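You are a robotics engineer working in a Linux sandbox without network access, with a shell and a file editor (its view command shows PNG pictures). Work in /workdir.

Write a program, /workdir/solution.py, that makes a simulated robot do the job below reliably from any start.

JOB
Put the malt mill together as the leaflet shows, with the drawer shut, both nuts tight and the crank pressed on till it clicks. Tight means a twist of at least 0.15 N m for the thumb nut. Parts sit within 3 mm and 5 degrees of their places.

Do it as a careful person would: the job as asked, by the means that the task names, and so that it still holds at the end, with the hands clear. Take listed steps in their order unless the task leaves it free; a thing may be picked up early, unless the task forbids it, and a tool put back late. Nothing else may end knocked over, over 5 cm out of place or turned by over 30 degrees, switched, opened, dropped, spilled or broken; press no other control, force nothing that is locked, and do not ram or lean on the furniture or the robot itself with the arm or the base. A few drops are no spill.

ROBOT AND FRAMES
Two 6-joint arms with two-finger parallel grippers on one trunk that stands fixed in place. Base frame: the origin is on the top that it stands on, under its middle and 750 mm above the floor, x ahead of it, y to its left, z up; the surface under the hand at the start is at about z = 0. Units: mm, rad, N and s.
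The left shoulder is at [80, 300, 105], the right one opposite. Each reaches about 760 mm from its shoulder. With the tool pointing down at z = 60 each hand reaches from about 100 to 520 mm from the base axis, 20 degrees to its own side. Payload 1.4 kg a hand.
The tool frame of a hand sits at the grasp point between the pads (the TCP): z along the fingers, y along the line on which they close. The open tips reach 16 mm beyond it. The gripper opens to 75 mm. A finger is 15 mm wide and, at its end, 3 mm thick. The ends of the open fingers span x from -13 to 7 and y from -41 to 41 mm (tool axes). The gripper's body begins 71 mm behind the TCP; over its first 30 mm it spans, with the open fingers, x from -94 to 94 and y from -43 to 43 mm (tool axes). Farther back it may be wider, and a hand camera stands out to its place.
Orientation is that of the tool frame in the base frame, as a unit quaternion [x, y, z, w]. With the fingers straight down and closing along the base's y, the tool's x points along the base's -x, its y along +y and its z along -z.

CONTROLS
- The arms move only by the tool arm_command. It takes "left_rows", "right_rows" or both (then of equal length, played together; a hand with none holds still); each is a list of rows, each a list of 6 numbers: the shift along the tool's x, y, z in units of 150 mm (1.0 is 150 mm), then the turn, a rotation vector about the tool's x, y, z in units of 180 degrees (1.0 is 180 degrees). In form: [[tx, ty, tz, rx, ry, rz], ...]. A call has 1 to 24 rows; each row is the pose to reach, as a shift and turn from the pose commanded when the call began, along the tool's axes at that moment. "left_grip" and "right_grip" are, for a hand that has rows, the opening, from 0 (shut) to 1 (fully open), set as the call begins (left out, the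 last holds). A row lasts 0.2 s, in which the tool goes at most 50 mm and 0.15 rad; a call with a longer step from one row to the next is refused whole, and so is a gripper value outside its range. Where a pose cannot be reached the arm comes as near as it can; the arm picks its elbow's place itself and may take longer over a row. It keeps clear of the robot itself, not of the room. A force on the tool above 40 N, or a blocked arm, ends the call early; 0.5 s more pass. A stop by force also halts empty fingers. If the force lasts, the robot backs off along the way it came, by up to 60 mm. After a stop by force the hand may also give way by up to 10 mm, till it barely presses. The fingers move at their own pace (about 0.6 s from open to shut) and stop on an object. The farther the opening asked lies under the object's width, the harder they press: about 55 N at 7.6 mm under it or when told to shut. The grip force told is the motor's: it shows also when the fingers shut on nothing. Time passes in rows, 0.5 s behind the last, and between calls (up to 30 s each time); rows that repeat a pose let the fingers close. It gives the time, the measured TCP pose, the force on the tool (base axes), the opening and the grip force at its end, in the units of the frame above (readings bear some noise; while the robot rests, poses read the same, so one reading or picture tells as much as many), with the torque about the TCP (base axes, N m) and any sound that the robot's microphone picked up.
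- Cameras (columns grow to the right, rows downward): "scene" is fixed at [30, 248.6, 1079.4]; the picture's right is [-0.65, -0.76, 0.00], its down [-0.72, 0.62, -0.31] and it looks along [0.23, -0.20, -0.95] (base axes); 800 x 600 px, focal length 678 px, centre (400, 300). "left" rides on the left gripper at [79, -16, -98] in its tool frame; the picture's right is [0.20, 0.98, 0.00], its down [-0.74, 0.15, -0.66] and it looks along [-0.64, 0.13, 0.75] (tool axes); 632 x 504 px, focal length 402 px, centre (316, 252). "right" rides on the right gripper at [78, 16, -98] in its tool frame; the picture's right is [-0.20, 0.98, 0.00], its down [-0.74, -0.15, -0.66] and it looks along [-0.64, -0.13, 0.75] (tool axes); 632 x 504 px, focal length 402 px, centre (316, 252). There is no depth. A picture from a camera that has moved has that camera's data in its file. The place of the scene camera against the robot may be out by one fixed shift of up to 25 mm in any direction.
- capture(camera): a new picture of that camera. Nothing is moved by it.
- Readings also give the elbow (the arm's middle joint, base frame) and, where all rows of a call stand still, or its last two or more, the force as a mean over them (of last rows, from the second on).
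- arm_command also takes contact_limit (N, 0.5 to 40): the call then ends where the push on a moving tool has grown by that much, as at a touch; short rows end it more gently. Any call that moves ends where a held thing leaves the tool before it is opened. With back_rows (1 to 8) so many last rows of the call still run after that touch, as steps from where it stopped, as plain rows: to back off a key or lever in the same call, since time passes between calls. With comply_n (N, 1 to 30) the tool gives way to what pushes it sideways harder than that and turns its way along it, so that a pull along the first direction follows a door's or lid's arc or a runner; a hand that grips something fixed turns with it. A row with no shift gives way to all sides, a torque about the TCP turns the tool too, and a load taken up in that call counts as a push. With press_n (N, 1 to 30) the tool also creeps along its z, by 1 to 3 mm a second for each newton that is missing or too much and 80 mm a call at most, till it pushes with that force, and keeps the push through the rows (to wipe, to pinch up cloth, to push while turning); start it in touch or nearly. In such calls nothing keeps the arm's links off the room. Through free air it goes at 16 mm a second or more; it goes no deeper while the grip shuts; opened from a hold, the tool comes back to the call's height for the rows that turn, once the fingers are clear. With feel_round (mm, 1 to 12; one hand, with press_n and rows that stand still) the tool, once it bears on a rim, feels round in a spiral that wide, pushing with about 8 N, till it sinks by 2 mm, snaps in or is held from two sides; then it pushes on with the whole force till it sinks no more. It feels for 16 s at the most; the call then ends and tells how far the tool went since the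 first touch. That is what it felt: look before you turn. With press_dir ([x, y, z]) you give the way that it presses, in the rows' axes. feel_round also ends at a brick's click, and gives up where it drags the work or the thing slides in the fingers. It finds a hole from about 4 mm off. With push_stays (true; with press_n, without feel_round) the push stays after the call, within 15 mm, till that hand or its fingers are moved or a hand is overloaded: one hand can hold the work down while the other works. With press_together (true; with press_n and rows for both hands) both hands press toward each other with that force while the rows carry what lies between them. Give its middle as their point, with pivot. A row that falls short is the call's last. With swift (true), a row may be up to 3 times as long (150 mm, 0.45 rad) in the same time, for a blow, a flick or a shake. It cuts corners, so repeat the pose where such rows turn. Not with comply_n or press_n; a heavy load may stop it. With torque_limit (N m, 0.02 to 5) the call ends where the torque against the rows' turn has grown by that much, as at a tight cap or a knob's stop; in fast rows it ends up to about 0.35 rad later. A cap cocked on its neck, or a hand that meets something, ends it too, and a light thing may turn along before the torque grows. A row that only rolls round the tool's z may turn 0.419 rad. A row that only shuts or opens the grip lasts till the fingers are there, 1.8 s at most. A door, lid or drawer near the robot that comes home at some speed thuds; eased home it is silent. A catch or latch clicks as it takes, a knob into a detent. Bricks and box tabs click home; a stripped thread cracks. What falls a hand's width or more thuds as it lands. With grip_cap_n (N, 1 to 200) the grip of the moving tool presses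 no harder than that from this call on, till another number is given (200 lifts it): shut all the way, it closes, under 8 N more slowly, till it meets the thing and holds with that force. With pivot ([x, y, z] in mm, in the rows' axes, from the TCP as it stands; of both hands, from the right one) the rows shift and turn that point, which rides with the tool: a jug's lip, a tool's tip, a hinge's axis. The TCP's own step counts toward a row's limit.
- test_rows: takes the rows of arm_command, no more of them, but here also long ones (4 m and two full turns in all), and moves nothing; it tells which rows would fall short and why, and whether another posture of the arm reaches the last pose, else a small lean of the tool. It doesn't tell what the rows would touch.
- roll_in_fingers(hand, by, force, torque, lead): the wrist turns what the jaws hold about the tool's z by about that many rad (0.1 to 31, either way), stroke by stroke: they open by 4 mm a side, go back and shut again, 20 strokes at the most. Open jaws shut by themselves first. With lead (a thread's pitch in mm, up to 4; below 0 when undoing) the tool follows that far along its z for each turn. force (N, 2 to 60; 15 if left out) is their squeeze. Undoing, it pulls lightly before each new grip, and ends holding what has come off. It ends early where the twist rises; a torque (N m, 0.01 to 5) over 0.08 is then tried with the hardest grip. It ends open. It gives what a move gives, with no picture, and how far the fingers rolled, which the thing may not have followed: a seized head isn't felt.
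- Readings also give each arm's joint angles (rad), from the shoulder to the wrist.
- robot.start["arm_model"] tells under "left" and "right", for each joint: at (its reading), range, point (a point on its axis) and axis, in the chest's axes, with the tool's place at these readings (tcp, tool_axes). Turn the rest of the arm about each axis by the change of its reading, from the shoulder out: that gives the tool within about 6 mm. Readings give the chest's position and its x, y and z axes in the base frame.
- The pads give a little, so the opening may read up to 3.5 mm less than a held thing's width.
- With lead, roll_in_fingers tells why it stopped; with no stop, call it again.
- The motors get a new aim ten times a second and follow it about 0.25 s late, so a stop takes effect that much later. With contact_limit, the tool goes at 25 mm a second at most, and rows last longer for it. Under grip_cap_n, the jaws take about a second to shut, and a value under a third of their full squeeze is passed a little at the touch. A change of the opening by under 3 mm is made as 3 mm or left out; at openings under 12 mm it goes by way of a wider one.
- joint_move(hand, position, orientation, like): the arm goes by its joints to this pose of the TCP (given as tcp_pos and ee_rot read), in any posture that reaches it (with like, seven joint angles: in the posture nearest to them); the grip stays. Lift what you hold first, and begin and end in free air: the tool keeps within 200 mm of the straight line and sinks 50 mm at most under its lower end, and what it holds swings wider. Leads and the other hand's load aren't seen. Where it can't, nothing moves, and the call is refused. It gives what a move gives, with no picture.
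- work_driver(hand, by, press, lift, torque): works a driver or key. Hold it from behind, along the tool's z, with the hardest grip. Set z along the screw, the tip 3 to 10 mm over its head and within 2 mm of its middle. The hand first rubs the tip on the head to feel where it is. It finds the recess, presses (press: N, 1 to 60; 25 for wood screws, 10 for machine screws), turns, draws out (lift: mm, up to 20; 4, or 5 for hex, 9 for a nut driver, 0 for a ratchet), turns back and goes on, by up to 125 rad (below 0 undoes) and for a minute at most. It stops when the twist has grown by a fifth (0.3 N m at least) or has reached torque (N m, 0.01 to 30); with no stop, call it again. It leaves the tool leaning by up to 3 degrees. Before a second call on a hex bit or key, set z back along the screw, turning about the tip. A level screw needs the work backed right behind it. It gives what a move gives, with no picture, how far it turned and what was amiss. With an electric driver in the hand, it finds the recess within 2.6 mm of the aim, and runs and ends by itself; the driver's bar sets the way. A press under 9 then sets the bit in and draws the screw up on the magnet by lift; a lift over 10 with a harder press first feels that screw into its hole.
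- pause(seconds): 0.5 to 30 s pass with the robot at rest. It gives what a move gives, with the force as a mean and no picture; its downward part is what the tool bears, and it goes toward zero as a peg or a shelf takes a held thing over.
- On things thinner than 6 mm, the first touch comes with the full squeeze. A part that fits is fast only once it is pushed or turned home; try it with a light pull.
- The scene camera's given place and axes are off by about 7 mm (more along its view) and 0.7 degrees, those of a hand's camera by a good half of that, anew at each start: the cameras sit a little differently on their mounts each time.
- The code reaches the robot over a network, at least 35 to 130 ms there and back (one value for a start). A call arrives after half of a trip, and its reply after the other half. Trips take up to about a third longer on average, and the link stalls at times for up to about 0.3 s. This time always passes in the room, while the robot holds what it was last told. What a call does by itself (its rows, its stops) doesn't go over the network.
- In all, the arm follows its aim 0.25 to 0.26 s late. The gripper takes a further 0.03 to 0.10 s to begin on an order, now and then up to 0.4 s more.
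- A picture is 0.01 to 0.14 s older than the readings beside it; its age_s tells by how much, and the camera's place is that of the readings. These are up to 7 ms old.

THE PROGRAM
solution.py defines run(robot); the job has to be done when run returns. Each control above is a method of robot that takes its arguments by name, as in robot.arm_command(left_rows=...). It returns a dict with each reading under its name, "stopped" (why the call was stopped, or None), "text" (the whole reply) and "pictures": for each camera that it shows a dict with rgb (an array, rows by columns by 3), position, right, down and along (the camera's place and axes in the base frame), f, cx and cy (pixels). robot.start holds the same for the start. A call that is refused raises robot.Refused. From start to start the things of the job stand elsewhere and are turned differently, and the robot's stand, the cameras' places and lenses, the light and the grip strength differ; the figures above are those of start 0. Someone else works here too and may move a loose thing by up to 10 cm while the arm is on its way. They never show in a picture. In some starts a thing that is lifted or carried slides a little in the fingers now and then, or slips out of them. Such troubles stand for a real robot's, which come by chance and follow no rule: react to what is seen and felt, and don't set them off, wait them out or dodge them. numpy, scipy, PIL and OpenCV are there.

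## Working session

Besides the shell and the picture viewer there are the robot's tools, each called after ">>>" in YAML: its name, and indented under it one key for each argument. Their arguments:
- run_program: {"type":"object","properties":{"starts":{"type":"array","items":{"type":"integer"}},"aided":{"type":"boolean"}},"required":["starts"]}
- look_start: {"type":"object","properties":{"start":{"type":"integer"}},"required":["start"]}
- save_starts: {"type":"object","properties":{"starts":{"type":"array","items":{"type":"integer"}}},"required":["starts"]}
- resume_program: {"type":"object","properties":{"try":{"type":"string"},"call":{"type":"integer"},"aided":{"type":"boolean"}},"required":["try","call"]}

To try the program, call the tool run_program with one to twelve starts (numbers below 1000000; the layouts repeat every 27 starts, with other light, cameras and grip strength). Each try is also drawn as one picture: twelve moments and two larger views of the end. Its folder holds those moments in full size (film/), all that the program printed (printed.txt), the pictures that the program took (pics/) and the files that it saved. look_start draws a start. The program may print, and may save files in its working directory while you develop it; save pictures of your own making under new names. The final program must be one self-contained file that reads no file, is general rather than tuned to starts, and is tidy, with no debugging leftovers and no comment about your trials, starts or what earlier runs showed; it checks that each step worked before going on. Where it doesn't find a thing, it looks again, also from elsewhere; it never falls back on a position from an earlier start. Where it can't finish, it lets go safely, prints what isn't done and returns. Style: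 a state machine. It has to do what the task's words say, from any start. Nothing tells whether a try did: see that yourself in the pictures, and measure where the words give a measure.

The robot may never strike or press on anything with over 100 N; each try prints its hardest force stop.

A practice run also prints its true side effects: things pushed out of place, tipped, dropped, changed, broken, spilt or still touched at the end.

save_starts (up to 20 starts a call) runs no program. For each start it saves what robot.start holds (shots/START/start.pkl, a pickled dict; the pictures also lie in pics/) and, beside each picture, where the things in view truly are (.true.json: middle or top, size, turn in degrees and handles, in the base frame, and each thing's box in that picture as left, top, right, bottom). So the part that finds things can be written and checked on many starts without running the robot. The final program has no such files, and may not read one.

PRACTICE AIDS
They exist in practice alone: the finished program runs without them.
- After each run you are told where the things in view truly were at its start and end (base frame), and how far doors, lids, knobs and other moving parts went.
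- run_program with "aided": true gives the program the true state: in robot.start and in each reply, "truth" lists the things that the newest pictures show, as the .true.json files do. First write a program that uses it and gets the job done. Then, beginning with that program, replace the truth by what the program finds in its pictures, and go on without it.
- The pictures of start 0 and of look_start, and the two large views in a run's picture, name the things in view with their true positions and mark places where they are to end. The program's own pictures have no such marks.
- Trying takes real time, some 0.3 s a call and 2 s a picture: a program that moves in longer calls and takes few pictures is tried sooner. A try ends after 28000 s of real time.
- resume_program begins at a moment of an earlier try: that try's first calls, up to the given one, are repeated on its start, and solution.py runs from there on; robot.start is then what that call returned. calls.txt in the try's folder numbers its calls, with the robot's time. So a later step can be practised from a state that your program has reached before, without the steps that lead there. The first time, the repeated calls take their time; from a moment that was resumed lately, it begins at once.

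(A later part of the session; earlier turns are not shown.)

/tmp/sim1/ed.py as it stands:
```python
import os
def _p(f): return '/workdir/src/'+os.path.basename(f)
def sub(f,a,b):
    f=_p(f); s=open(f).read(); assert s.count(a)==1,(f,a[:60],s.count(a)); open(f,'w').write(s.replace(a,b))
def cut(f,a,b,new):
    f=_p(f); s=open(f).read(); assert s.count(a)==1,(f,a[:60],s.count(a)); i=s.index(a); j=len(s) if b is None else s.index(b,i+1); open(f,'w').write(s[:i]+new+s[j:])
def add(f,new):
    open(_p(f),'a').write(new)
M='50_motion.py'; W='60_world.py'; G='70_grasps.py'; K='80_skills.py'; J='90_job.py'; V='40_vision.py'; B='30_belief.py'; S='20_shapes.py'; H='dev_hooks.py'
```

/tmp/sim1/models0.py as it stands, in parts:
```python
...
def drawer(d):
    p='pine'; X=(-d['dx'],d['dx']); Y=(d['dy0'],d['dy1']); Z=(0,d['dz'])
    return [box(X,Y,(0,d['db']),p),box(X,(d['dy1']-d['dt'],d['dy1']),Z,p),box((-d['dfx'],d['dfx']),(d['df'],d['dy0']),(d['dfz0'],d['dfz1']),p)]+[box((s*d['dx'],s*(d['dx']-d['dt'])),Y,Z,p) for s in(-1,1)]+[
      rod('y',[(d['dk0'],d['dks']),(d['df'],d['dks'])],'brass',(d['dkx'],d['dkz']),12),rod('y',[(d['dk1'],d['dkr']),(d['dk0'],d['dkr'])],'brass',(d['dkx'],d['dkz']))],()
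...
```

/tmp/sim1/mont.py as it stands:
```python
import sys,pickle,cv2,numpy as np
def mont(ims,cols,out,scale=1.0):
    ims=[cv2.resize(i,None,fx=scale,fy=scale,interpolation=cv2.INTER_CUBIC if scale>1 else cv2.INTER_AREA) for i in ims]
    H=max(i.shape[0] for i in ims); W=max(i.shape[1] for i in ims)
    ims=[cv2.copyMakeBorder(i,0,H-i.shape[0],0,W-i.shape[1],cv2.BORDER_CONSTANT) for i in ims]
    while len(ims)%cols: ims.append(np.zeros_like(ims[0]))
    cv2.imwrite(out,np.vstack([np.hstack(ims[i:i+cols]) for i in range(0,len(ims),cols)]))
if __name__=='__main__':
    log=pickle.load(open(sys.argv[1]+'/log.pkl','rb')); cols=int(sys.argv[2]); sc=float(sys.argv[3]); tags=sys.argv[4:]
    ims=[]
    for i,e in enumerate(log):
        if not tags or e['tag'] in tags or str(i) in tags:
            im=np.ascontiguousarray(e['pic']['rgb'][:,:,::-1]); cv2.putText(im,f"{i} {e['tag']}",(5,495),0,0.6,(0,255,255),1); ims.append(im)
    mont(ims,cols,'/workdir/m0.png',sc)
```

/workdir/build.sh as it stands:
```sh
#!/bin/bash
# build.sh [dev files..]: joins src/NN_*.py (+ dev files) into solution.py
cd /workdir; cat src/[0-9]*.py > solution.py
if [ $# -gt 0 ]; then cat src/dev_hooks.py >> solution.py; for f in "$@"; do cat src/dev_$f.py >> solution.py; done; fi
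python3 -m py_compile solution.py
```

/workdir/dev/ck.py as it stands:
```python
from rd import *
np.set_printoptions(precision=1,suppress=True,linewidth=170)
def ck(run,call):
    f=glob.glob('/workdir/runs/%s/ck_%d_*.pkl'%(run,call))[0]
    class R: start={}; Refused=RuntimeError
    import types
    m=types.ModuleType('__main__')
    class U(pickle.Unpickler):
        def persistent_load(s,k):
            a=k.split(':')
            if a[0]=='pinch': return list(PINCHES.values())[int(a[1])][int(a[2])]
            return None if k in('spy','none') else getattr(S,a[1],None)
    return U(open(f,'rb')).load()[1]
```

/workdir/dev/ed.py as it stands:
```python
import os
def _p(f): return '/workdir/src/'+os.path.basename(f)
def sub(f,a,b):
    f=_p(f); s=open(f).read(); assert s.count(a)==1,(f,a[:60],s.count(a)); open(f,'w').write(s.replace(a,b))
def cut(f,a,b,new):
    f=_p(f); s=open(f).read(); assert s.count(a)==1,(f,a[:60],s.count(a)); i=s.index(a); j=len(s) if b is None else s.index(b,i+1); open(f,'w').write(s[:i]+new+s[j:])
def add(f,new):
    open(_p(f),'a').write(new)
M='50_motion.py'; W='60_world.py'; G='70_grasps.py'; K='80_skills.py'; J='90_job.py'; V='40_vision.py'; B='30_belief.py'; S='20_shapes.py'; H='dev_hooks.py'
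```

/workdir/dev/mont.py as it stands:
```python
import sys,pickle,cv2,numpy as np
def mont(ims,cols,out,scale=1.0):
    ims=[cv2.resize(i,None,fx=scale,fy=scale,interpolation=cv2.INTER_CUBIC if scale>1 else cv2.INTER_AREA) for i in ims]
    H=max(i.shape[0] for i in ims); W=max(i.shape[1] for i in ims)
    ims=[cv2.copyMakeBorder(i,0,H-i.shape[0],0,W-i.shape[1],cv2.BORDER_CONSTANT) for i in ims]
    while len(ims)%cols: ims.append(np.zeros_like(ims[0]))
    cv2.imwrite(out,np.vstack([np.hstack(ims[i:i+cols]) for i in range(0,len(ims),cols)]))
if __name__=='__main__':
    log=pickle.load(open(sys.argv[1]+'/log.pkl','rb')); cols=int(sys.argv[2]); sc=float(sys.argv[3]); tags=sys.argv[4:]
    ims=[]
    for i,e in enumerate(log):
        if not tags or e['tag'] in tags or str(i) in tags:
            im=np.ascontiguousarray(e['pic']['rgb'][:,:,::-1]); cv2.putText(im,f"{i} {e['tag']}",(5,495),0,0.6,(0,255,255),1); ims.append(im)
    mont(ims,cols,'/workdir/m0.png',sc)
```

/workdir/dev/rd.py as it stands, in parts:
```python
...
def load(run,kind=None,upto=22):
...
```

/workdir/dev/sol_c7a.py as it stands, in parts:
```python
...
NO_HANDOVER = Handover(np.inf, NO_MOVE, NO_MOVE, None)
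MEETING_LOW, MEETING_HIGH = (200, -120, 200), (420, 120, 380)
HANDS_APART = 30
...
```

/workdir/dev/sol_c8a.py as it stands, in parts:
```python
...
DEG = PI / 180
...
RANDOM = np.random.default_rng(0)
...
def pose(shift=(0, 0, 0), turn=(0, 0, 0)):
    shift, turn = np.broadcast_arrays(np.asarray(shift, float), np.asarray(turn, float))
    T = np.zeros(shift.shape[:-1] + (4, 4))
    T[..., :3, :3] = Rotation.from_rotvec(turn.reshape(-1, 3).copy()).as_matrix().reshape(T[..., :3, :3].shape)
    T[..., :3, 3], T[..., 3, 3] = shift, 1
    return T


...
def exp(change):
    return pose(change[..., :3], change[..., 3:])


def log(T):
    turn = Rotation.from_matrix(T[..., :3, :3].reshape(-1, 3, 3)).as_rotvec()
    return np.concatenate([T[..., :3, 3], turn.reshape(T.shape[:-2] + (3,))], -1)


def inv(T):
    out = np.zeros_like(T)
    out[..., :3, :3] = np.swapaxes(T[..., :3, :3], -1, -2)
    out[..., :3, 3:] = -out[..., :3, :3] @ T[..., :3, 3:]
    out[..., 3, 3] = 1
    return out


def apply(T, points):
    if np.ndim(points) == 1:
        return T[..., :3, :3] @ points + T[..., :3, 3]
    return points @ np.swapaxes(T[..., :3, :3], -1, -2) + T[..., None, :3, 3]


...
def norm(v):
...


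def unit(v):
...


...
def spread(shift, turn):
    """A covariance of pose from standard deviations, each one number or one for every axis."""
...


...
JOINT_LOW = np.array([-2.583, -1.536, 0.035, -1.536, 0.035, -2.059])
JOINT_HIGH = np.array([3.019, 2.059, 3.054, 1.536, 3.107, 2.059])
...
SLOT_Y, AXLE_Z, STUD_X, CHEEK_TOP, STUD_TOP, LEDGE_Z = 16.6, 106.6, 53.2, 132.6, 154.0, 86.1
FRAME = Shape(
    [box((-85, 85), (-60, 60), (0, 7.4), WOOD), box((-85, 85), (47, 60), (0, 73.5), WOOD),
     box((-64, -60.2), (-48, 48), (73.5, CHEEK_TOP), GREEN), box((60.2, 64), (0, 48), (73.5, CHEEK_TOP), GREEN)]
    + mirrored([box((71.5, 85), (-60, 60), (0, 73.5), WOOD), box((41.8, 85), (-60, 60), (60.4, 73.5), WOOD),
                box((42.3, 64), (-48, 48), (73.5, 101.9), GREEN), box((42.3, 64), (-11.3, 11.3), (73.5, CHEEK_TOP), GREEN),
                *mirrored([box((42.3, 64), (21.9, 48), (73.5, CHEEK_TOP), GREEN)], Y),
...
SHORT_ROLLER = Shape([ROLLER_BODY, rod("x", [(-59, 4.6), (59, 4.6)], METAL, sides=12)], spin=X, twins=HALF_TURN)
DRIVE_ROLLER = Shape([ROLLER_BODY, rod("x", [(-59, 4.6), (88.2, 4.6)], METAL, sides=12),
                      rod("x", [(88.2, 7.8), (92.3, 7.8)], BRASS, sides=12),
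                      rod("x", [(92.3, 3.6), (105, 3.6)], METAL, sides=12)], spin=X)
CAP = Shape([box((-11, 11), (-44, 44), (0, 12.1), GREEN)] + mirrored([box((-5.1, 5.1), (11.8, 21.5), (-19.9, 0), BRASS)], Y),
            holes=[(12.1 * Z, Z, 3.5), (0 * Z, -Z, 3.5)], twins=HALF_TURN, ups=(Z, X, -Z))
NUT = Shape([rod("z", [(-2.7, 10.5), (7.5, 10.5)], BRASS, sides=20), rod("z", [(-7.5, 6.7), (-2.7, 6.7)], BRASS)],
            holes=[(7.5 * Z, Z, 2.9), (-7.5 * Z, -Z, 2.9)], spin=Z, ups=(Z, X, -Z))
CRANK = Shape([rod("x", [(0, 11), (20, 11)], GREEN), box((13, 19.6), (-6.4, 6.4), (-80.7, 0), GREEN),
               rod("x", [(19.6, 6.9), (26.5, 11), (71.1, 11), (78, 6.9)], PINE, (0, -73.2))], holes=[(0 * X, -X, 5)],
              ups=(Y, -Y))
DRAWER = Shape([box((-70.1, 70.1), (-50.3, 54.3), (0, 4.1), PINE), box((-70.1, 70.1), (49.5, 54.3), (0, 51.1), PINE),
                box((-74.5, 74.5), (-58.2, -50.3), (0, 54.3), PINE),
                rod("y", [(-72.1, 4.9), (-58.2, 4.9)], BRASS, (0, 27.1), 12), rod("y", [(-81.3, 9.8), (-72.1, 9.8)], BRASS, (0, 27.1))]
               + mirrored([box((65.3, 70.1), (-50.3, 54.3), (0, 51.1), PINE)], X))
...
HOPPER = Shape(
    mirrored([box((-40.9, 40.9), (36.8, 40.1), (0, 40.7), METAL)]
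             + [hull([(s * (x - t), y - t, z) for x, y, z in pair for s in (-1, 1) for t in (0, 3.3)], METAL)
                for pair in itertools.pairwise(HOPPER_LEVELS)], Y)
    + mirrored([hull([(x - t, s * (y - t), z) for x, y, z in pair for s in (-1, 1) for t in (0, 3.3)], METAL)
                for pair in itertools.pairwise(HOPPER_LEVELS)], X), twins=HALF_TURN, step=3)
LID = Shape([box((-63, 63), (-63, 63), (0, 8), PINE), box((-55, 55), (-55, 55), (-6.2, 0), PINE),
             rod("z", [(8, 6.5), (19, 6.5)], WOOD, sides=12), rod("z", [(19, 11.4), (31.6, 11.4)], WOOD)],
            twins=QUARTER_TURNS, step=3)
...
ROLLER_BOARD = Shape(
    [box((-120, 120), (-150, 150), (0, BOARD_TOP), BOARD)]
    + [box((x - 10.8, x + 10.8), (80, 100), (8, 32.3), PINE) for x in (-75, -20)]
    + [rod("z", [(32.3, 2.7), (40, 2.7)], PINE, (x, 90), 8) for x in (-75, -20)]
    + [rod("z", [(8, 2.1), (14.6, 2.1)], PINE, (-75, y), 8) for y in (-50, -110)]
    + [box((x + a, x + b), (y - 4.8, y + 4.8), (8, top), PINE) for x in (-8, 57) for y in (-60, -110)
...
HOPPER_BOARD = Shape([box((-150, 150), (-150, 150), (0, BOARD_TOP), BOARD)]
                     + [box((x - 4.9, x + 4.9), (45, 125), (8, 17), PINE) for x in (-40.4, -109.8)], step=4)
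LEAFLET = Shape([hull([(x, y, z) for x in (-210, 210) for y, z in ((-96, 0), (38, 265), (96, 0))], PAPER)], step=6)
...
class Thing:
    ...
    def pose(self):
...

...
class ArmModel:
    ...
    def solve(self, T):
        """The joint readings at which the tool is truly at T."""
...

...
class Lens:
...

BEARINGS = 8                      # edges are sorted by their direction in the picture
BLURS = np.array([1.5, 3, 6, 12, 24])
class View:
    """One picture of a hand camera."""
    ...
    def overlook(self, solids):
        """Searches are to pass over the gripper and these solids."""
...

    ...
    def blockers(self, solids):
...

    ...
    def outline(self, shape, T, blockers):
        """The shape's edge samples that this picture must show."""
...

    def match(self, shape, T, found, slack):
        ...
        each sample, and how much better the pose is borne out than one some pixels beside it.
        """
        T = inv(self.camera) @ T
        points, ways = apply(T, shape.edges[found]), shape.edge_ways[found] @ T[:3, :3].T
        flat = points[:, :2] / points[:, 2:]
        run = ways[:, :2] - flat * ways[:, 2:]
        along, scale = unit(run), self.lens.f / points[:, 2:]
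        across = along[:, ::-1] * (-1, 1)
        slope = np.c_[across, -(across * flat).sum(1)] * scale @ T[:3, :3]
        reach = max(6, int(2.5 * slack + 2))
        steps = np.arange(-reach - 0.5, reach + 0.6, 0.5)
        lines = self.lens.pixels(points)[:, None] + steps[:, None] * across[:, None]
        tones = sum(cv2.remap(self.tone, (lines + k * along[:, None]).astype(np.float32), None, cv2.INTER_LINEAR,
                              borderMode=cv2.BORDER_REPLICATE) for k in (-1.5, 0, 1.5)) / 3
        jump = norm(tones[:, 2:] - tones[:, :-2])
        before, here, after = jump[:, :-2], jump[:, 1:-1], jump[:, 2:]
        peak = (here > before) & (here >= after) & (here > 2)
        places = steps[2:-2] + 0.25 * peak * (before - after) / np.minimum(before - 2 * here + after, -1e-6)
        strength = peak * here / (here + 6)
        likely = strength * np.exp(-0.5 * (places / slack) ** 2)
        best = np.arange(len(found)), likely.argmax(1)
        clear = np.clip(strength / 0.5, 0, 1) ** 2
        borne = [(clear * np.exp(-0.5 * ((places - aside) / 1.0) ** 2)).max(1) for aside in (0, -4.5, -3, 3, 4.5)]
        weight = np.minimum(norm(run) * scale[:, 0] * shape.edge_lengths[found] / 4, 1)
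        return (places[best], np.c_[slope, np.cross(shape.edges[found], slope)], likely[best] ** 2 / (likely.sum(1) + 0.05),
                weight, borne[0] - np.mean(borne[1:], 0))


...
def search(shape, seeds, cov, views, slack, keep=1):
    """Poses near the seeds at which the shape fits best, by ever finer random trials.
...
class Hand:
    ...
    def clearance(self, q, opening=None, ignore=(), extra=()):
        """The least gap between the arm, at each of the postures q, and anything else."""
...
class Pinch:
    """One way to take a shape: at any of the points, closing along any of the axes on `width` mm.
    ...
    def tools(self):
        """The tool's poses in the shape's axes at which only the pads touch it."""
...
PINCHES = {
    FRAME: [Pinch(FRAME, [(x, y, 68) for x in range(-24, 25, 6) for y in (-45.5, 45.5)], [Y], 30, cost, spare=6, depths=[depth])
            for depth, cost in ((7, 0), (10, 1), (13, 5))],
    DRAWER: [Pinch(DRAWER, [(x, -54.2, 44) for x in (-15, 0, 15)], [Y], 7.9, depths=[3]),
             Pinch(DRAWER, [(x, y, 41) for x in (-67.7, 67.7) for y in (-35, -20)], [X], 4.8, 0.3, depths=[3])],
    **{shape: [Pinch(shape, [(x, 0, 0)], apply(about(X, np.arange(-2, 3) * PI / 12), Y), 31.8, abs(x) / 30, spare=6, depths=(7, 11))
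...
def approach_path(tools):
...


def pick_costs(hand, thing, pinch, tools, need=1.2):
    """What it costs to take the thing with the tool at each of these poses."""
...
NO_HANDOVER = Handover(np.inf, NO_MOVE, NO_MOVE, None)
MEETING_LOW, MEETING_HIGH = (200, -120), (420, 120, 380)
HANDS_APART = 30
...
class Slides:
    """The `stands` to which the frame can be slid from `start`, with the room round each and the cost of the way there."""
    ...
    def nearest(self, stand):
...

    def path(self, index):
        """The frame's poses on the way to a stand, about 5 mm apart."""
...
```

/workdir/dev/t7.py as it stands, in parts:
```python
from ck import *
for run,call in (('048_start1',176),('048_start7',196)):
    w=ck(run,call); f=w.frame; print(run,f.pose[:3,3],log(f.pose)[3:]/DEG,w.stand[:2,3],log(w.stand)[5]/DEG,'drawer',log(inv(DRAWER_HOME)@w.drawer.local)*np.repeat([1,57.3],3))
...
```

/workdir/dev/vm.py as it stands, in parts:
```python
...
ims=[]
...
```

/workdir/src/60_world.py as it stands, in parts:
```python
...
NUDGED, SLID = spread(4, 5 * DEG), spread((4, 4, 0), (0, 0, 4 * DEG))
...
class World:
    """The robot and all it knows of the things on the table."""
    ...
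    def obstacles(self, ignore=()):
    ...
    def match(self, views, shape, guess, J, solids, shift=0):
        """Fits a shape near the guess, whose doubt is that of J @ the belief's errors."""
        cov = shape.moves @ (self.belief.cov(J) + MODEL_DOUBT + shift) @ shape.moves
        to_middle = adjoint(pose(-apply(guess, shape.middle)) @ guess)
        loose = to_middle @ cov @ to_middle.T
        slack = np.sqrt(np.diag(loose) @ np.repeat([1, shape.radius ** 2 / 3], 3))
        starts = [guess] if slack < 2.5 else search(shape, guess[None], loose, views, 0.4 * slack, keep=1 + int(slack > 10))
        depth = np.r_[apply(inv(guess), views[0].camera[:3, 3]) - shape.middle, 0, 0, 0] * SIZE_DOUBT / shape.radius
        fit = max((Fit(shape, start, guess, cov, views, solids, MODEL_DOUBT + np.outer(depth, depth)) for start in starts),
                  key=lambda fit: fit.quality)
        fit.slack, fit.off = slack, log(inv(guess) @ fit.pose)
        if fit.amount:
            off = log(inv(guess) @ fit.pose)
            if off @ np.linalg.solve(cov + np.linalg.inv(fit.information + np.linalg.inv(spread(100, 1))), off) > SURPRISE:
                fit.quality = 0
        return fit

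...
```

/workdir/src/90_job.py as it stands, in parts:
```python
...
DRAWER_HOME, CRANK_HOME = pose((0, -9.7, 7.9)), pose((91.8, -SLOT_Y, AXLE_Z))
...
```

```bash
cd /workdir/dev; export OMP_NUM_THREADS=1 OPENBLAS_NUM_THREADS=1; cat > t8.py <<'E'
from ck import *
for run,call in (('048_start1',176),('048_start7',196)):
    w=ck(run,call); f=w.frame; print(run,f.pose[:3,3],log(f.pose)[3:]/DEG,w.stand[:2,3],log(w.stand)[5]/DEG,'drawer',log(inv(DRAWER_HOME)@w.drawer.local)*np.repeat([1,57.3],3))
    sl=Slides(w.obstacles(w.mill),f.pose); path=sl.path(sl.nearest(w.stand))
    for h in w.hands:
        for p in PINCHES[FRAME][:2]:
            t=f.pose@p.tools; c=pick_costs(h,f,p,t); q=h.model.solve(approach_path(t))
            for g in range(len(t)):
                T=p.tools[g]
                if round(T[0,3]/6)%2: continue
                bad=np.minimum(q[g]-JOINT_LOW,JOINT_HIGH-q[g]).min(0)
                if bad.min()>0: print('  ',h.name,T[:3,3],'x',T[:3,0],'room',bad.min().round(2),bad.argmin(),'c %.1f'%c[g], h.clearance(h.model.solve(path[::3]@T),p.wide,[*w.mill,h.other]))
print([(T[:3,3].round(),T[:3,0].round(2)) for T in PINCHES[FRAME][0].tools if T[1,3]>0])
E
python3 t8.py
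```

```text
048_start1 [191.    0.2   0.1] [ 0.   0.  16.7] [193.9  -4.5] -10.427699587179628 drawer [-0.8 -1.1  0.5 -0.5 -0.4 -0.4]
   left [ -2.7 -45.5  74.5] x [-0.9  0.  -0.4] room 0.14 3 c inf [40.  32.2 13.7 -4.1]
   left [-2.7 45.5 74.5] x [-0.9  0.  -0.4] room 0.22 3 c inf [-12.6 -12.2  -3.7   7.6]
   left [ 2.7 45.5 74.5] x [ 0.9  0.  -0.4] room 0.06 3 c 1.3 [40. 40. 40. 40.]
   left [-13.   45.5  76.7] x [ 0.9  0.  -0.5] room 0.01 3 c inf [40. 40. 40. 40.]
   left [-2.2 45.5 77.2] x [ 0.9  0.  -0.4] room 0.06 3 c 1.4 [40. 40. 40. 40.]
   left [  2.2 -45.5  77.2] x [-0.9  0.  -0.4] room 0.13 3 c inf [40.  35.1 17.1  0.3]
   left [ 2.2 45.5 77.2] x [-0.9  0.  -0.4] room 0.22 3 c inf [-8.  -7.4  0.8 11.8]
   left [ 13.  -45.5  76.7] x [-0.9  0.  -0.5] room 0.14 3 c inf [40.  36.6 18.9  2.7]
   left [13.  45.5 76.7] x [-0.9  0.  -0.5] room 0.22 3 c inf [-5.5 -4.9  3.2 14. ]
   right [ -2.7 -45.5  74.5] x [-0.9  0.  -0.4] room 0.52 3 c inf [ 23.2   8.4  -3.  -12.1]
   right [-2.7 45.5 74.5] x [-0.9  0.  -0.4] room 0.44 3 c inf [-16.8  -5.2  12.5  31. ]
   right [  2.2 -45.5  77.2] x [-0.9  0.  -0.4] room 0.51 3 c inf [25.5 12.5  1.4 -7.3]
   right [ 2.2 45.5 77.2] x [-0.9  0.  -0.4] room 0.43 3 c inf [-12.   -0.5  16.   34. ]
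   right [ 13.  -45.5  76.7] x [-0.9  0.  -0.5] room 0.62 3 c inf [27.3 14.7  3.8 -4.8]
   right [13.  45.5 76.7] x [-0.9  0.  -0.5] room 0.53 3 c inf [-9.5  1.9 17.8 35.5]
048_start7 [259.6 -50.2   0.2] [  0.   -0.  -43.9] [251.7 -46.6] -25.196442294312185 drawer [-0.2 -0.4  0.9  0.1  0.1  0.1]
   left [ -2.7 -45.5  74.5] x [-0.9  0.  -0.4] room 0.57 3 c inf [40. 40. 40.]
   left [-2.7 45.5 74.5] x [-0.9  0.  -0.4] room 0.63 3 c 0.6 [ 5.2 -0.8  2.8]
   left [  2.2 -45.5  77.2] x [-0.9  0.  -0.4] room 0.55 3 c inf [40. 40. 40.]
   left [ 2.2 45.5 77.2] x [-0.9  0.  -0.4] room 0.62 3 c 0.6 [10.  -2.9  3.4]
   left [ 13.  -45.5  76.7] x [-0.9  0.  -0.5] room 0.74 3 c inf [40. 40. 40.]
   left [13.  45.5 76.7] x [-0.9  0.  -0.5] room 0.81 3 c 0.7 [10.8 -2.2  0.7]
   right [ -2.7 -45.5  74.5] x [-0.9  0.  -0.4] room 0.04 3 c inf [40. 40. 40.]
   right [  2.7 -45.5  74.5] x [ 0.9  0.  -0.4] room 0.1 3 c inf [40. 40. 40.]
   right [ 2.7 45.5 74.5] x [ 0.9  0.  -0.4] room 0.03 3 c inf [9.9 6.3 2.5]
   right [-13.  -45.5  76.7] x [ 0.9  0.  -0.5] room 0.08 3 c inf [40. 40. 40.]
   right [-13.   45.5  76.7] x [ 0.9  0.  -0.5] room 0.02 3 c inf [7.5 6.4 6.4]
   right [ -2.2 -45.5  77.2] x [ 0.9  0.  -0.4] room 0.1 3 c inf [40. 40. 40.]
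   right [-2.2 45.5 77.2] x [ 0.9  0.  -0.4] room 0.02 3 c inf [7.4 5.3 6.3]
   right [  2.2 -45.5  77.2] x [-0.9  0.  -0.4] room 0.03 3 c inf [40. 40. 40.]
[(array([-3., 46., 74.]), array([ 0.9,  0. , -0.4])), (array([-3., 46., 74.]), array([-0.9,  0. , -0.4])), (array([ 3., 46., 74.]), array([ 0.9,  0. , -0.4])), (array([ 3., 46., 74.]), array([-0.9,  0. , -0.4]))]
```

```bash
cd /workdir; python3 dev/vm.py 048_start19 2 0.7 460 461 470 478
```

```text
(no output)
```

View /workdir/m0.png

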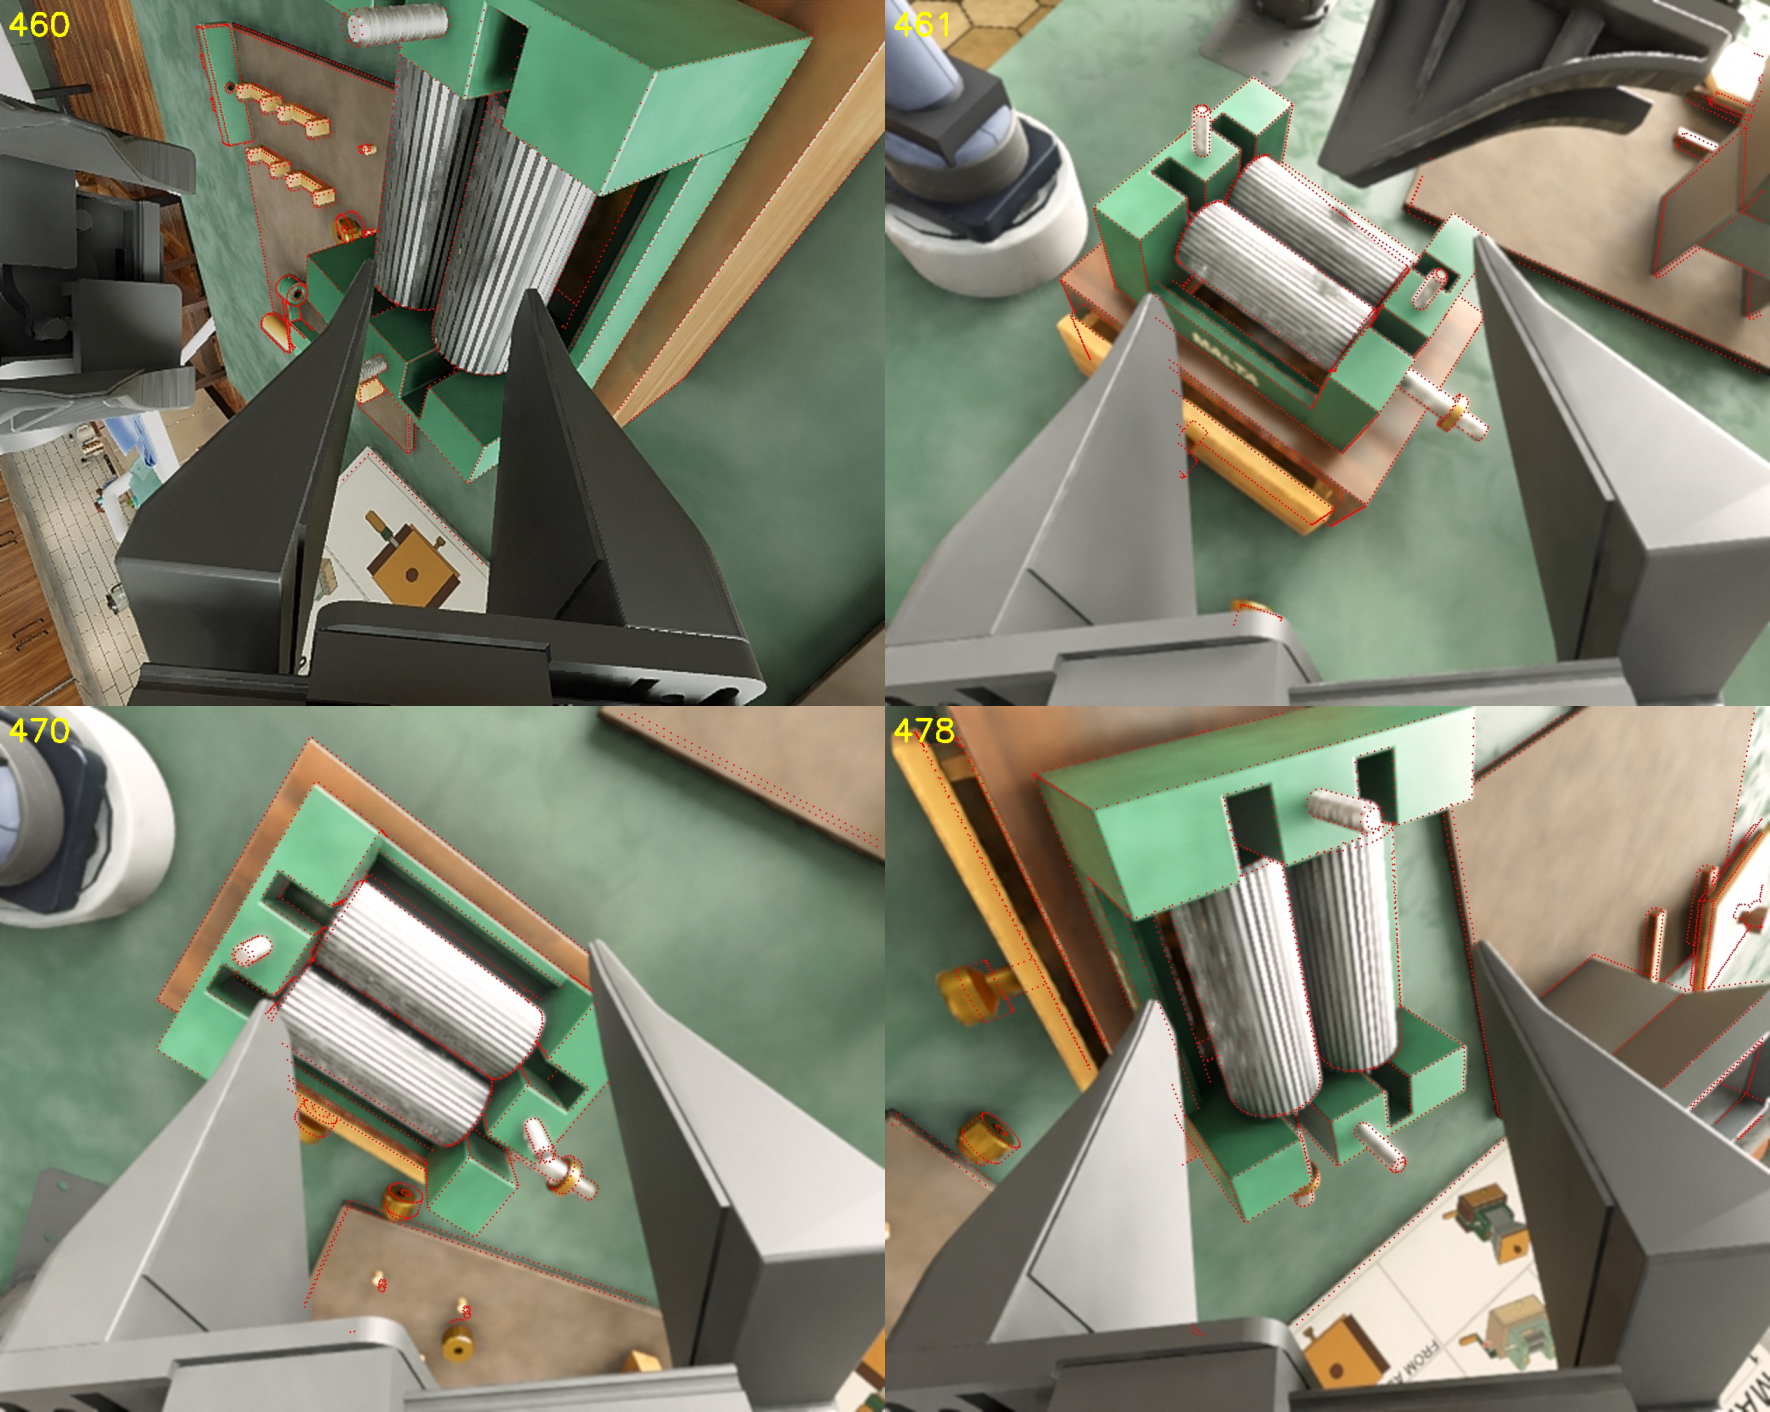

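```bash
cd /workdir/dev; cat rd.py | head -30; ls ../runs/04[4-8]*/v*.pkl | wc -l; du -sh ../runs; df -h /workdir | tail -1
cat > rb.py <<'E'
# roller fit benchmark on seated rollers
from rd import *
import types
np.set_printoptions(precision=2,suppress=True,linewidth=170)
SH={'frame':FRAME,'drawer':DRAWER,'drive roller':DRIVE_ROLLER,'short roller':SHORT_ROLLER,'cap 1':CAP,'cap 2':CAP,'nut 1':NUT,'nut 2':NUT,'crank':CRANK,'hopper':HOPPER,'lid':LID,'roller board':ROLLER_BOARD,'hopper board':HOPPER_BOARD,'leaflet':LEAFLET}
def view(d):
    v=View.__new__(View); v.lens=Lens(dict(f=d['f'],cx=316,cy=252,rgb=d['rgb'])); v.rgb=d['rgb']; v.opening=d['opening']; v.maps={}; v.intruders=[]; v.tool=d['tool']; v.camera=d['camera']; v.overlook([]); return v
class B:
    def cov(s,J): return J
fake=types.SimpleNamespace(belief=B())
def cases():
    out=[]
    for f in sorted(glob.glob('/workdir/runs/04[4-8]*/v*.pkl')):
        d=pickle.load(open(f,'rb')); th=d['things']
        if 'frame' not in th or 'hopper' in th and th['hopper'][2,3]>60: continue
        for n,y in (('drive roller',-SLOT_Y),('short roller',SLOT_Y)):
            if n in th and norm((inv(th['frame'])@th[n])[:3,3]-(0,y,AXLE_Z))<5 and norm(d['tool'][:3,3]-th[n][:3,3])>25:
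                v=view(d); sol=[(SH[k],T) for k,T in th.items() if k!='frame']
                fit=World.match(fake,[v],FRAME,th['frame'],spread(.7,.004),sol)
                if fit.quality<.45 or fit.amount<150: continue
                sol=[(SH[k],fit.pose@inv(th['frame'])@T) for k,T in th.items() if k!=n]; T=fit.pose@pose((0,y,AXLE_Z))
                if len(v.outline(SH[n],T,v.blockers(sol)))>45: out.append((f,n,T,sol))
    return out
if __name__=='__main__':
    if not os.path.exists('rb.pkl'):
        c=cases(); pickle.dump([(f,n,T,[(next(k for k in SH if SH[k] is s),P) for s,P in sol]) for f,n,T,sol in c],open('rb.pkl','wb'))
    c=pickle.load(open('rb.pkl','rb')); rng=np.random.default_rng(1); c=[c[i] for i in rng.permutation(len(c))[:int(sys.argv[1])]]; res=[]
    for f,n,T,sol in c:
        v=view(pickle.load(open(f,'rb'))); sol=[(SH[k],P) for k,P in sol]; row=[]
        for cov,size in ((spread(1.5,1.5*DEG),.8),(NUDGED,.6)):
            g=T@exp(rng.multivariate_normal(np.zeros(6),cov)*size*(1,1,1,0,1,1))
            fit=World.match(fake,[v],SH[n],g,cov,sol)
            pts=np.array([(-40,0,0),(40,0,0.)]); e=apply(fit.pose,pts)-apply(T,pts); ray=unit(apply(T,pts)-v.camera[:3,3]); side=unit(np.cross(ray,T[:3,0]))
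            row+=[np.abs((e*side).sum(1)).max(),norm(e).max(),fit.quality]
        res.append(row)
    res=np.array(res); print(len(res),'side err, full err, q (narrow | wide)')
    for p in (10,50,75,90): print(p,np.percentile(res,p,axis=0))
E
sed -i 's/^import types/import types,os/' rb.py; export OMP_NUM_THREADS=1 OPENBLAS_NUM_THREADS=1; time python3 rb.py 120
```

```text
# reads a run's pictures as Views
import sys,json,glob,os,time,pickle,numpy as np,cv2
sys.path.insert(0,'/workdir')
import solution as S
from solution import *
def pic(path):
    d=json.load(open(path[:-4]+'.json')); d['rgb']=np.ascontiguousarray(cv2.imread(path)[:,:,::-1]); return d
class R0:
    def __init__(s,start): s.start=start
def start_of(run):
    n=int(run.split('start')[1]); st=dict(pickle.load(open('/workdir/shots/%d/start.pkl'%(n%27 if n>39 else n),'rb')))
    return st
def load(run,kind=None,upto=22):
    st=start_of(run); w=(kind or S.Worker)(R0(st)); V=[]
    for f in sorted(glob.glob('/workdir/runs/%s/pics/*.png'%run)):
        b=os.path.basename(f)
        if b.startswith('000') or 'scene' in b: continue
        h=w.hands['right' in b]; p=pic(f)
        V.append(S.View(h,p['rgb'],S.joints_for(h.side,S.told_camera(p)@inv(h.told_mount)),75)); V[-1].file=b
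        if len(V)==upto: break
    return w,V
if __name__=='__main__':
    np.set_printoptions(precision=2,suppress=True,linewidth=150)
    for r in sys.argv[1:]:
        w,V=load(r)
        for v in V[:11]: print(v.file,v.q,v.camera[:3,3].round())
        print(w.robot.start['arm_model']['left']['joints'] if 'joints' in w.robot.start['arm_model']['left'] else w.robot.start['arm_model']['left'])
710
3.1G	../runs
/dev/vda        252G  5.0G   77G   7% /
120 side err, full err, q (narrow | wide)
10 [0.13 0.92 0.16 0.24 2.21 0.08]
50 [0.43 2.23 0.36 1.9  5.92 0.26]
75 [0.95 3.23 0.43 5.64 8.59 0.36]
90 [ 1.9   4.47  0.47  7.61 11.48  0.45]
real	0m35.951s
user	0m33.810s
sys	0m0.556s
```

```bash
cd /workdir/dev; cat > e89.py <<'E'
from ed import *
sub(G,"MEETING_LOW, MEETING_HIGH = (200, -120), ","MEETING_LOW, MEETING_HIGH = (200, -120, 200), ")
sub(V,"""        slope = np.c_[across, -(across * flat).sum(1)] * scale @ T[:3, :3]
        reach = max(6, int(2.5 * slack + 2))
""","""        slope = np.c_[across, -(across * flat).sum(1)] * scale @ T[:3, :3]
        outward = np.where((slope * shape.edge_faces[found].sum(1)).sum(1, keepdims=True) < 0, -1, 1)
        across, slope, soft = across * outward, slope * outward, shape.edge_soft[found, None]
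        reach = max(6, int(2.5 * slack + 2)) + PAR[3]
""")
sub(V,"""        strength = peak * here / (here + 6)
""","""        strength = peak * here / (here + 6)
        # A round surface shows flutes and gleams, too; its outline is the edge beyond which it is calm.
        busy = cv2.blur(np.pad(here, ((0, 0), (3, 0))), (PAR[0], 1), anchor=(0, 0), borderType=cv2.BORDER_REPLICATE)
        busy = np.pad(busy[:, 3 + PAR[4]:], ((0, 0), (0, PAR[4])), "edge")
        strength *= np.where(soft, 1 / (1 + (busy / (PAR[1] * here + PAR[2])) ** PAR[5]), 1)
""")
sub(V,"BEARINGS = 8 ","PAR = [8, .4, 1, 2, 4, 3]\nBEARINGS = 8 ")
E
python3 e89.py; cd ..; ./build.sh 0; cd dev; sed -i 's/^if __name__==.__main__.:/if __name__=="__main__":\n    if len(sys.argv)>2: S.PAR[:]=eval(sys.argv[2])/' rb.py; export OMP_NUM_THREADS=1 OPENBLAS_NUM_THREADS=1; (python3 rb.py 120 "[8,.4,1,2,4,3]"; python3 rb.py 120 "[14,.4,1,4,4,3]";python3 rb.py 120 "[8,100,1,2,4,3]") > o1 & (python3 rb.py 120 "[8,.25,1,2,4,3]"; python3 rb.py 120 "[14,.25,1,4,4,3]"; python3 rb.py 120 "[14,.4,0,4,5,4]") > o2; wait; cat o1 o2
```

```text
120 side err, full err, q (narrow | wide)
10 [0.13 0.89 0.22 0.18 2.05 0.08]
50 [0.36 2.12 0.51 0.8  5.83 0.42]
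75 [0.8  3.39 0.59 5.06 8.59 0.55]
90 [ 1.63  4.41  0.64  7.87 13.08  0.6 ]
120 side err, full err, q (narrow | wide)
10 [0.12 0.98 0.28 0.19 2.05 0.08]
50 [0.35 2.17 0.51 0.76 5.86 0.44]
75 [0.72 3.39 0.58 5.02 8.86 0.54]
90 [ 1.63  4.27  0.62  7.87 13.13  0.6 ]
120 side err, full err, q (narrow | wide)
10 [0.16 0.93 0.14 0.25 2.21 0.09]
50 [0.46 2.31 0.35 1.71 6.06 0.27]
75 [1.13 3.46 0.42 5.76 8.7  0.35]
90 [ 2.2   4.47  0.45  7.91 11.52  0.44]
120 side err, full err, q (narrow | wide)
10 [0.13 0.88 0.26 0.17 1.92 0.07]
50 [0.34 2.09 0.51 0.85 5.62 0.42]
75 [0.73 3.36 0.59 4.48 8.25 0.55]
90 [ 1.38  4.19  0.64  7.44 13.1   0.61]
120 side err, full err, q (narrow | wide)
10 [0.13 0.85 0.25 0.22 2.02 0.08]
50 [0.34 2.1  0.5  0.7  5.51 0.43]
75 [0.72 3.22 0.58 4.48 8.64 0.54]
90 [ 1.59  4.07  0.64  7.41 12.86  0.61]
120 side err, full err, q (narrow | wide)
10 [0.12 1.05 0.28 0.19 2.03 0.07]
50 [0.36 2.16 0.52 0.77 5.79 0.43]
75 [0.79 3.29 0.59 5.07 8.83 0.54]
90 [ 1.66  4.39  0.63  7.85 13.09  0.6 ]
```

```bash
cd /workdir/dev; cat > e90.py <<'E'
from ed import *
sub(W,"""        starts = [guess] if slack < 2.5 else search(shape, guess[None], loose, views, 0.4 * slack, keep=1 + int(slack > 10))
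""","""        starts = [guess]
        if slack > 2.5:
            starts += [*search(shape, guess[None], loose, views, 0.4 * slack, keep=1 + int(slack > PAR[7]))]
            starts += [*guess @ exp(RANDOM.multivariate_normal(np.zeros(6), cov, PAR[6]))]
""")
sub(V,"PAR = [8, .4, 1, 2, 4, 3]","PAR = [14, .3, 1, 4, 4, 3, 4, 10]")
E
python3 e90.py; cd ..; ./build.sh 0; cd dev; export OMP_NUM_THREADS=1 OPENBLAS_NUM_THREADS=1; t() { /usr/bin/time -f %es python3 rb.py 120 "$1" 2>&1; }; t() { s=$SECONDS; python3 rb.py 120 "$1"; echo $1 $((SECONDS-s))s; }; (t "[14,.3,1,4,4,3,0,10]"; t "[14,.3,1,4,4,3,0,5]") > o1 & (t "[14,.3,1,4,4,3,4,10]"; t "[14,.3,1,4,4,3,8,10]") > o2; wait; cat o1 o2
```

```text
120 side err, full err, q (narrow | wide)
10 [0.11 0.94 0.33 0.16 2.03 0.17]
50 [0.34 1.97 0.52 0.51 5.18 0.5 ]
75 [0.66 2.78 0.6  1.62 6.78 0.57]
90 [1.55 4.01 0.64 5.3  8.86 0.62]
[14,.3,1,4,4,3,0,10] 27s
120 side err, full err, q (narrow | wide)
10 [0.11 0.89 0.33 0.16 2.03 0.17]
50 [0.35 2.02 0.52 0.54 5.25 0.48]
75 [0.69 2.77 0.59 1.62 7.51 0.57]
90 [ 1.55  4.15  0.63  5.32 10.39  0.61]
[14,.3,1,4,4,3,0,5] 28s
120 side err, full err, q (narrow | wide)
10 [0.11 0.85 0.34 0.16 1.81 0.22]
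50 [0.34 1.91 0.53 0.49 4.86 0.51]
75 [0.64 2.69 0.6  1.09 6.69 0.58]
90 [1.43 3.6  0.65 4.84 8.5  0.62]
[14,.3,1,4,4,3,4,10] 39s
120 side err, full err, q (narrow | wide)
10 [0.12 0.83 0.33 0.16 1.69 0.26]
50 [0.34 1.95 0.53 0.47 4.69 0.52]
75 [0.66 2.86 0.61 0.78 6.69 0.59]
90 [1.46 4.25 0.66 4.51 8.92 0.62]
[14,.3,1,4,4,3,8,10] 50s
```

```bash
cd /workdir; for r in runs/04[4-8]_*; do [ -f $r/log.txt ] && f=$r/log.txt || f=$r/printed.txt; awk '/fetch (drive|short) roller/{on=1; print "--", $2,$3,$5} /CK feed/{on=0} on && /see .* (frame|drive roller|short roller) /' $f | cut -c1-100; done | head -70; grep -i -E "mass|weigh" shots/0/pics/*.true.json | head -3; python3 - <<'E'
import pickle
s=pickle.load(open('/workdir/shots/0/start.pkl','rb')); print([k for k in s])
E
```

```text
-- drive roller right
    see 437 r drive roller q 0.54 a 234 slack 4.1 [-2.6  1.1  0.9  0.   0.4  0.1] 
-- short roller left
    see 479 l short roller q 0.53 a 182 slack 4.1 [-0.6  1.8 -1.9 -0.   0.3 -0.1] 
-- drive roller right
    see 372 r short roller q 0.68 a 149 slack 3.9 [-2.7  2.1  0.6  0.   0.6  0.5] 
    see 384 l frame q 0.58 a 308 slack 2.4 [-2.  -1.5  0.8  0.1  0.3 -0.1] 
-- short roller left
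-- drive roller right
-- short roller right
    see 385 r short roller q 0.47 a 196 slack 3.7 [ 0.4 -3.3  0.   0.  -0.3 -0.1] 
    see 399 l frame q 0.61 a 180 slack 2.5 [-1.9 -2.4 -0.4  0.1  0.3 -0.1] 
-- drive roller right
    see 187 r drive roller q 0.57 a 231 slack 3.7 [-2.6  0.6  1.2 -0.   0.4 -0.2] 
    see 200 l frame q 0.49 a 163 slack 2.6 [ 1.   2.6 -1.9  0.6 -0.   0.2] 
    see 200 l drive roller q 0.20 a 200 slack 1.4 [ 0.2 -0.1  0.7  0.   0.1  0.1] BAD
-- short roller left
    see 235 l short roller q 0.52 a 186 slack 8.3 [ 3.4  1.4 -0.1 -0.   0.1 -0.2] 
-- drive roller right
    see 175 r drive roller q 0.34 a 233 slack 3.4 [ 0.6 -0.4  0.2 -0.   1.9 -0.5] 
    see 178 r frame q 0.41 a 214 slack 8.1 [-0.2  0.7 -2.6 -0.3 -0.   0.9] 
    see 178 r drive roller q 0.42 a 235 slack 9.5 [-0.1 -0.2 -0.4  0.  -1.7  0.4] 
    see 181 l drive roller q 0.35 a 203 slack 9.6 [ 0.8 -1.4 -5.8 -0.  -1.1  0.2] 
    see 183 r drive roller q 0.41 a 235 slack 9.6 [-0.5  1.4  5.8  0.   1.1 -0.3] 
-- drive roller left
    see 384 l drive roller q 0.60 a 229 slack 2.8 [-4.7  3.7 -1.   0.  -0.3  0. ] 
    see 386 l drive roller q 0.54 a 256 slack 9.7 [-1.6  2.2  0.3  0.  -0.1  0.2] 
    see 398 r frame q 0.58 a 271 slack 8.0 [-2.5  7.   4.3  0.4 -0.   0.4] 
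    see 398 r drive roller q 0.37 a 214 slack 9.7 [-2.3  4.2  2.9 -0.  -0.6  0.1] 
    see 400 l frame q 0.49 a 238 slack 8.0 [ 2.9 -4.9  0.6 -0.1 -0.1 -0.1] 
    see 400 l drive roller q 0.43 a 230 slack 9.7 [ 1.8 -3.7 -2.7 -0.   0.5  0. ] 
-- short roller left
    see 425 l short roller q 0.59 a 176 slack 3.7 [ 2.2 -2.   0.8  0.  -0.7 -0.1] 
    see 436 l frame q 0.56 a 186 slack 8.1 [ 3.1 -4.5  0.4  0.  -0.  -0. ] 
    see 438 r frame q 0.58 a 278 slack 8.1 [-7.9  2.9  0.7 -0.1 -0.2 -0. ] 
    see 438 r short roller q 0.43 a 172 slack 8.4 [ 7.2 -1.6  1.2  0.   0.2 -0.4] 
    see 440 l frame q 0.54 a 186 slack 8.0 [ 6.3 -3.2  0.3 -0.  -0.1 -0. ] 
    see 440 l short roller q 0.48 a 183 slack 8.4 [-5.8  1.3 -1.1  0.  -0.3  0.5] 
-- drive roller right
    see 335 r drive roller q 0.46 a 230 slack 4.0 [-1.8  0.5  1.7 -0.   0.9 -0.1] 
    see 345 r drive roller q 0.39 a 234 slack 0.7 [-0.  -0.   0.1  0.   0.1  0.1] 
    see 348 l frame q 0.59 a 295 slack 2.3 [-3.2 -0.6  0.8 -0.   0.4 -0.3] 
-- short roller left
    see 397 r short roller q 0.38 a 158 slack 1.3 [ 0.   0.2 -1.  -0.  -0.  -0.1] 
['stopped', 'text', 't', 'left_tcp_pos', 'left_ee_rot', 'left_contact_force', 'left_ft_torque', 'left_gripper_width', 'left_grasp_force', 'left_joint angles', 'left_elbow', 'right_tcp_pos', 'right_ee_rot', 'right_contact_force', 'right_ft_torque', 'right_gripper_width', 'right_grasp_force', 'right_joint angles', 'right_elbow', 'chest position', 'chest axes', 'pictures', 'arm_model']
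```

```bash
cd /workdir/dev; export OMP_NUM_THREADS=1 OPENBLAS_NUM_THREADS=1; cat > t9.py <<'E'
from rd import *
import time
def show(p):
    t0=time.time(); T=p.tools; T=T[(T[:,0,3]>0)&(T[:,1,0]>0)] if len(T) else T
    d={}
    for t in T: d.setdefault((round(float(t[1,3])),round(float(t[2,3]))),[]).append(round(np.degrees(np.arctan2(t[1,2],-t[2,2]))))
    print(len(p.tools),'%.1fs'%(time.time()-t0),sorted((a,k) for k,v in d.items() for a in v))
for y in range(-24,25,8): print('end',y,end=' '); show(Pinch(FRAME,[(63.4,y,68)],[X],43,spare=6,depths=[7]))
for z in (84,92,100):
  for y in range(-40,41,10): print('cheek',z,y,end=' '); show(Pinch(FRAME,[(53.2,y,z)],[X],21.7,spare=6,depths=[8]))
E
python3 t9.py | cut -c1-260
```

```text
end -24 0 0.0s []
end -16 1 0.0s []
end -8 0 0.0s []
end 0 0 0.0s []
end 8 0 0.0s []
end 16 1 0.0s [(-23, (19, 74))]
end 24 0 0.0s []
cheek 84 -40 0 0.0s []
cheek 84 -30 0 0.0s []
cheek 84 -20 1 0.0s []
cheek 84 -10 2 0.0s [(0, (-10, 92))]
cheek 84 0 2 0.0s [(0, (0, 92))]
cheek 84 10 2 0.0s [(0, (10, 92))]
cheek 84 20 1 0.0s [(0, (20, 92))]
cheek 84 30 0 0.0s []
cheek 84 40 0 0.0s []
cheek 92 -40 0 0.0s []
cheek 92 -30 0 0.0s []
cheek 92 -20 21 0.1s [(-53, (-14, 97)), (-45, (-14, 98)), (-37, (-15, 98)), (-30, (-16, 99)), (-23, (-17, 99)), (-15, (-18, 100)), (-8, (-19, 100)), (0, (-20, 100)), (8, (-21, 100))]
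cheek 92 -10 27 0.1s [(-75, (-2, 94)), (-68, (-3, 95)), (-60, (-3, 96)), (-53, (-4, 97)), (-45, (-4, 98)), (-37, (-5, 98)), (-30, (-6, 99)), (-23, (-7, 99)), (-15, (-8, 100)), (-8, (-9, 100)), (0, (-10, 100)), (8, (-11, 100)), (15, (-12, 100))]
cheek 92 0 26 0.1s [(-68, (7, 95)), (-60, (7, 96)), (-53, (6, 97)), (-45, (6, 98)), (-37, (5, 98)), (-30, (4, 99)), (-23, (3, 99)), (-15, (2, 100)), (-8, (1, 100)), (0, (0, 100)), (8, (-1, 100)), (15, (-2, 100)), (22, (-3, 99))]
cheek 92 10 27 0.1s [(-68, (17, 95)), (-60, (17, 96)), (-53, (16, 97)), (-45, (16, 98)), (-37, (15, 98)), (-30, (14, 99)), (-23, (13, 99)), (-15, (12, 100)), (-8, (11, 100)), (0, (10, 100)), (8, (9, 100)), (15, (8, 100)), (22, (7, 99)), (30, (6, 99))]
cheek 92 20 21 0.1s [(-53, (26, 97)), (-45, (26, 98)), (-37, (25, 98)), (-30, (24, 99)), (-23, (23, 99)), (-15, (22, 100)), (-8, (21, 100)), (0, (20, 100)), (8, (19, 100)), (15, (18, 100)), (22, (17, 99)), (30, (16, 99))]
cheek 92 30 0 0.0s []
cheek 92 40 0 0.0s []
cheek 100 -40 0 0.0s []
cheek 100 -30 23 0.1s [(-53, (-24, 105)), (-45, (-24, 106)), (-37, (-25, 106)), (-30, (-26, 107)), (-23, (-27, 107)), (-15, (-28, 108)), (-8, (-29, 108)), (0, (-30, 108)), (8, (-31, 108))]
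cheek 100 -20 30 0.1s [(-83, (-12, 101)), (-75, (-12, 102)), (-53, (-14, 105)), (-45, (-14, 106)), (-37, (-15, 106)), (-30, (-16, 107)), (-23, (-17, 107)), (-15, (-18, 108)), (-8, (-19, 108)), (0, (-20, 108)), (8, (-21, 108)), (15, (-22, 108)), (22, (-23, 107)
cheek 100 -10 32 0.1s [(-83, (-2, 101)), (-75, (-2, 102)), (-68, (-3, 103)), (-60, (-3, 104)), (-53, (-4, 105)), (-45, (-4, 106)), (-37, (-5, 106)), (-30, (-6, 107)), (-23, (-7, 107)), (-15, (-8, 108)), (-8, (-9, 108)), (0, (-10, 108)), (8, (-11, 108)), (15, (
cheek 100 0 34 0.1s [(-83, (8, 101)), (-75, (8, 102)), (-68, (7, 103)), (-60, (7, 104)), (-53, (6, 105)), (-45, (6, 106)), (-37, (5, 106)), (-30, (4, 107)), (-23, (3, 107)), (-15, (2, 108)), (-8, (1, 108)), (0, (0, 108)), (8, (-1, 108)), (15, (-2, 108)), (22, 
cheek 100 10 32 0.1s [(-75, (18, 102)), (-68, (17, 103)), (-60, (17, 104)), (-53, (16, 105)), (-45, (16, 106)), (-37, (15, 106)), (-30, (14, 107)), (-23, (13, 107)), (-15, (12, 108)), (-8, (11, 108)), (0, (10, 108)), (8, (9, 108)), (15, (8, 108)), (22, (7, 107
cheek 100 20 30 0.1s [(-75, (28, 102)), (-68, (27, 103)), (-60, (27, 104)), (-53, (26, 105)), (-45, (26, 106)), (-37, (25, 106)), (-30, (24, 107)), (-23, (23, 107)), (-15, (22, 108)), (-8, (21, 108)), (0, (20, 108)), (8, (19, 108)), (15, (18, 108)), (22, (17, 
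cheek 100 30 23 0.1s [(-60, (37, 104)), (-53, (36, 105)), (-45, (36, 106)), (-37, (35, 106)), (-30, (34, 107)), (-23, (33, 107)), (-15, (32, 108)), (-8, (31, 108)), (0, (30, 108)), (8, (29, 108)), (15, (28, 108)), (22, (27, 107)), (30, (26, 107)), (38, (25, 10
cheek 100 40 0 0.0s []
```

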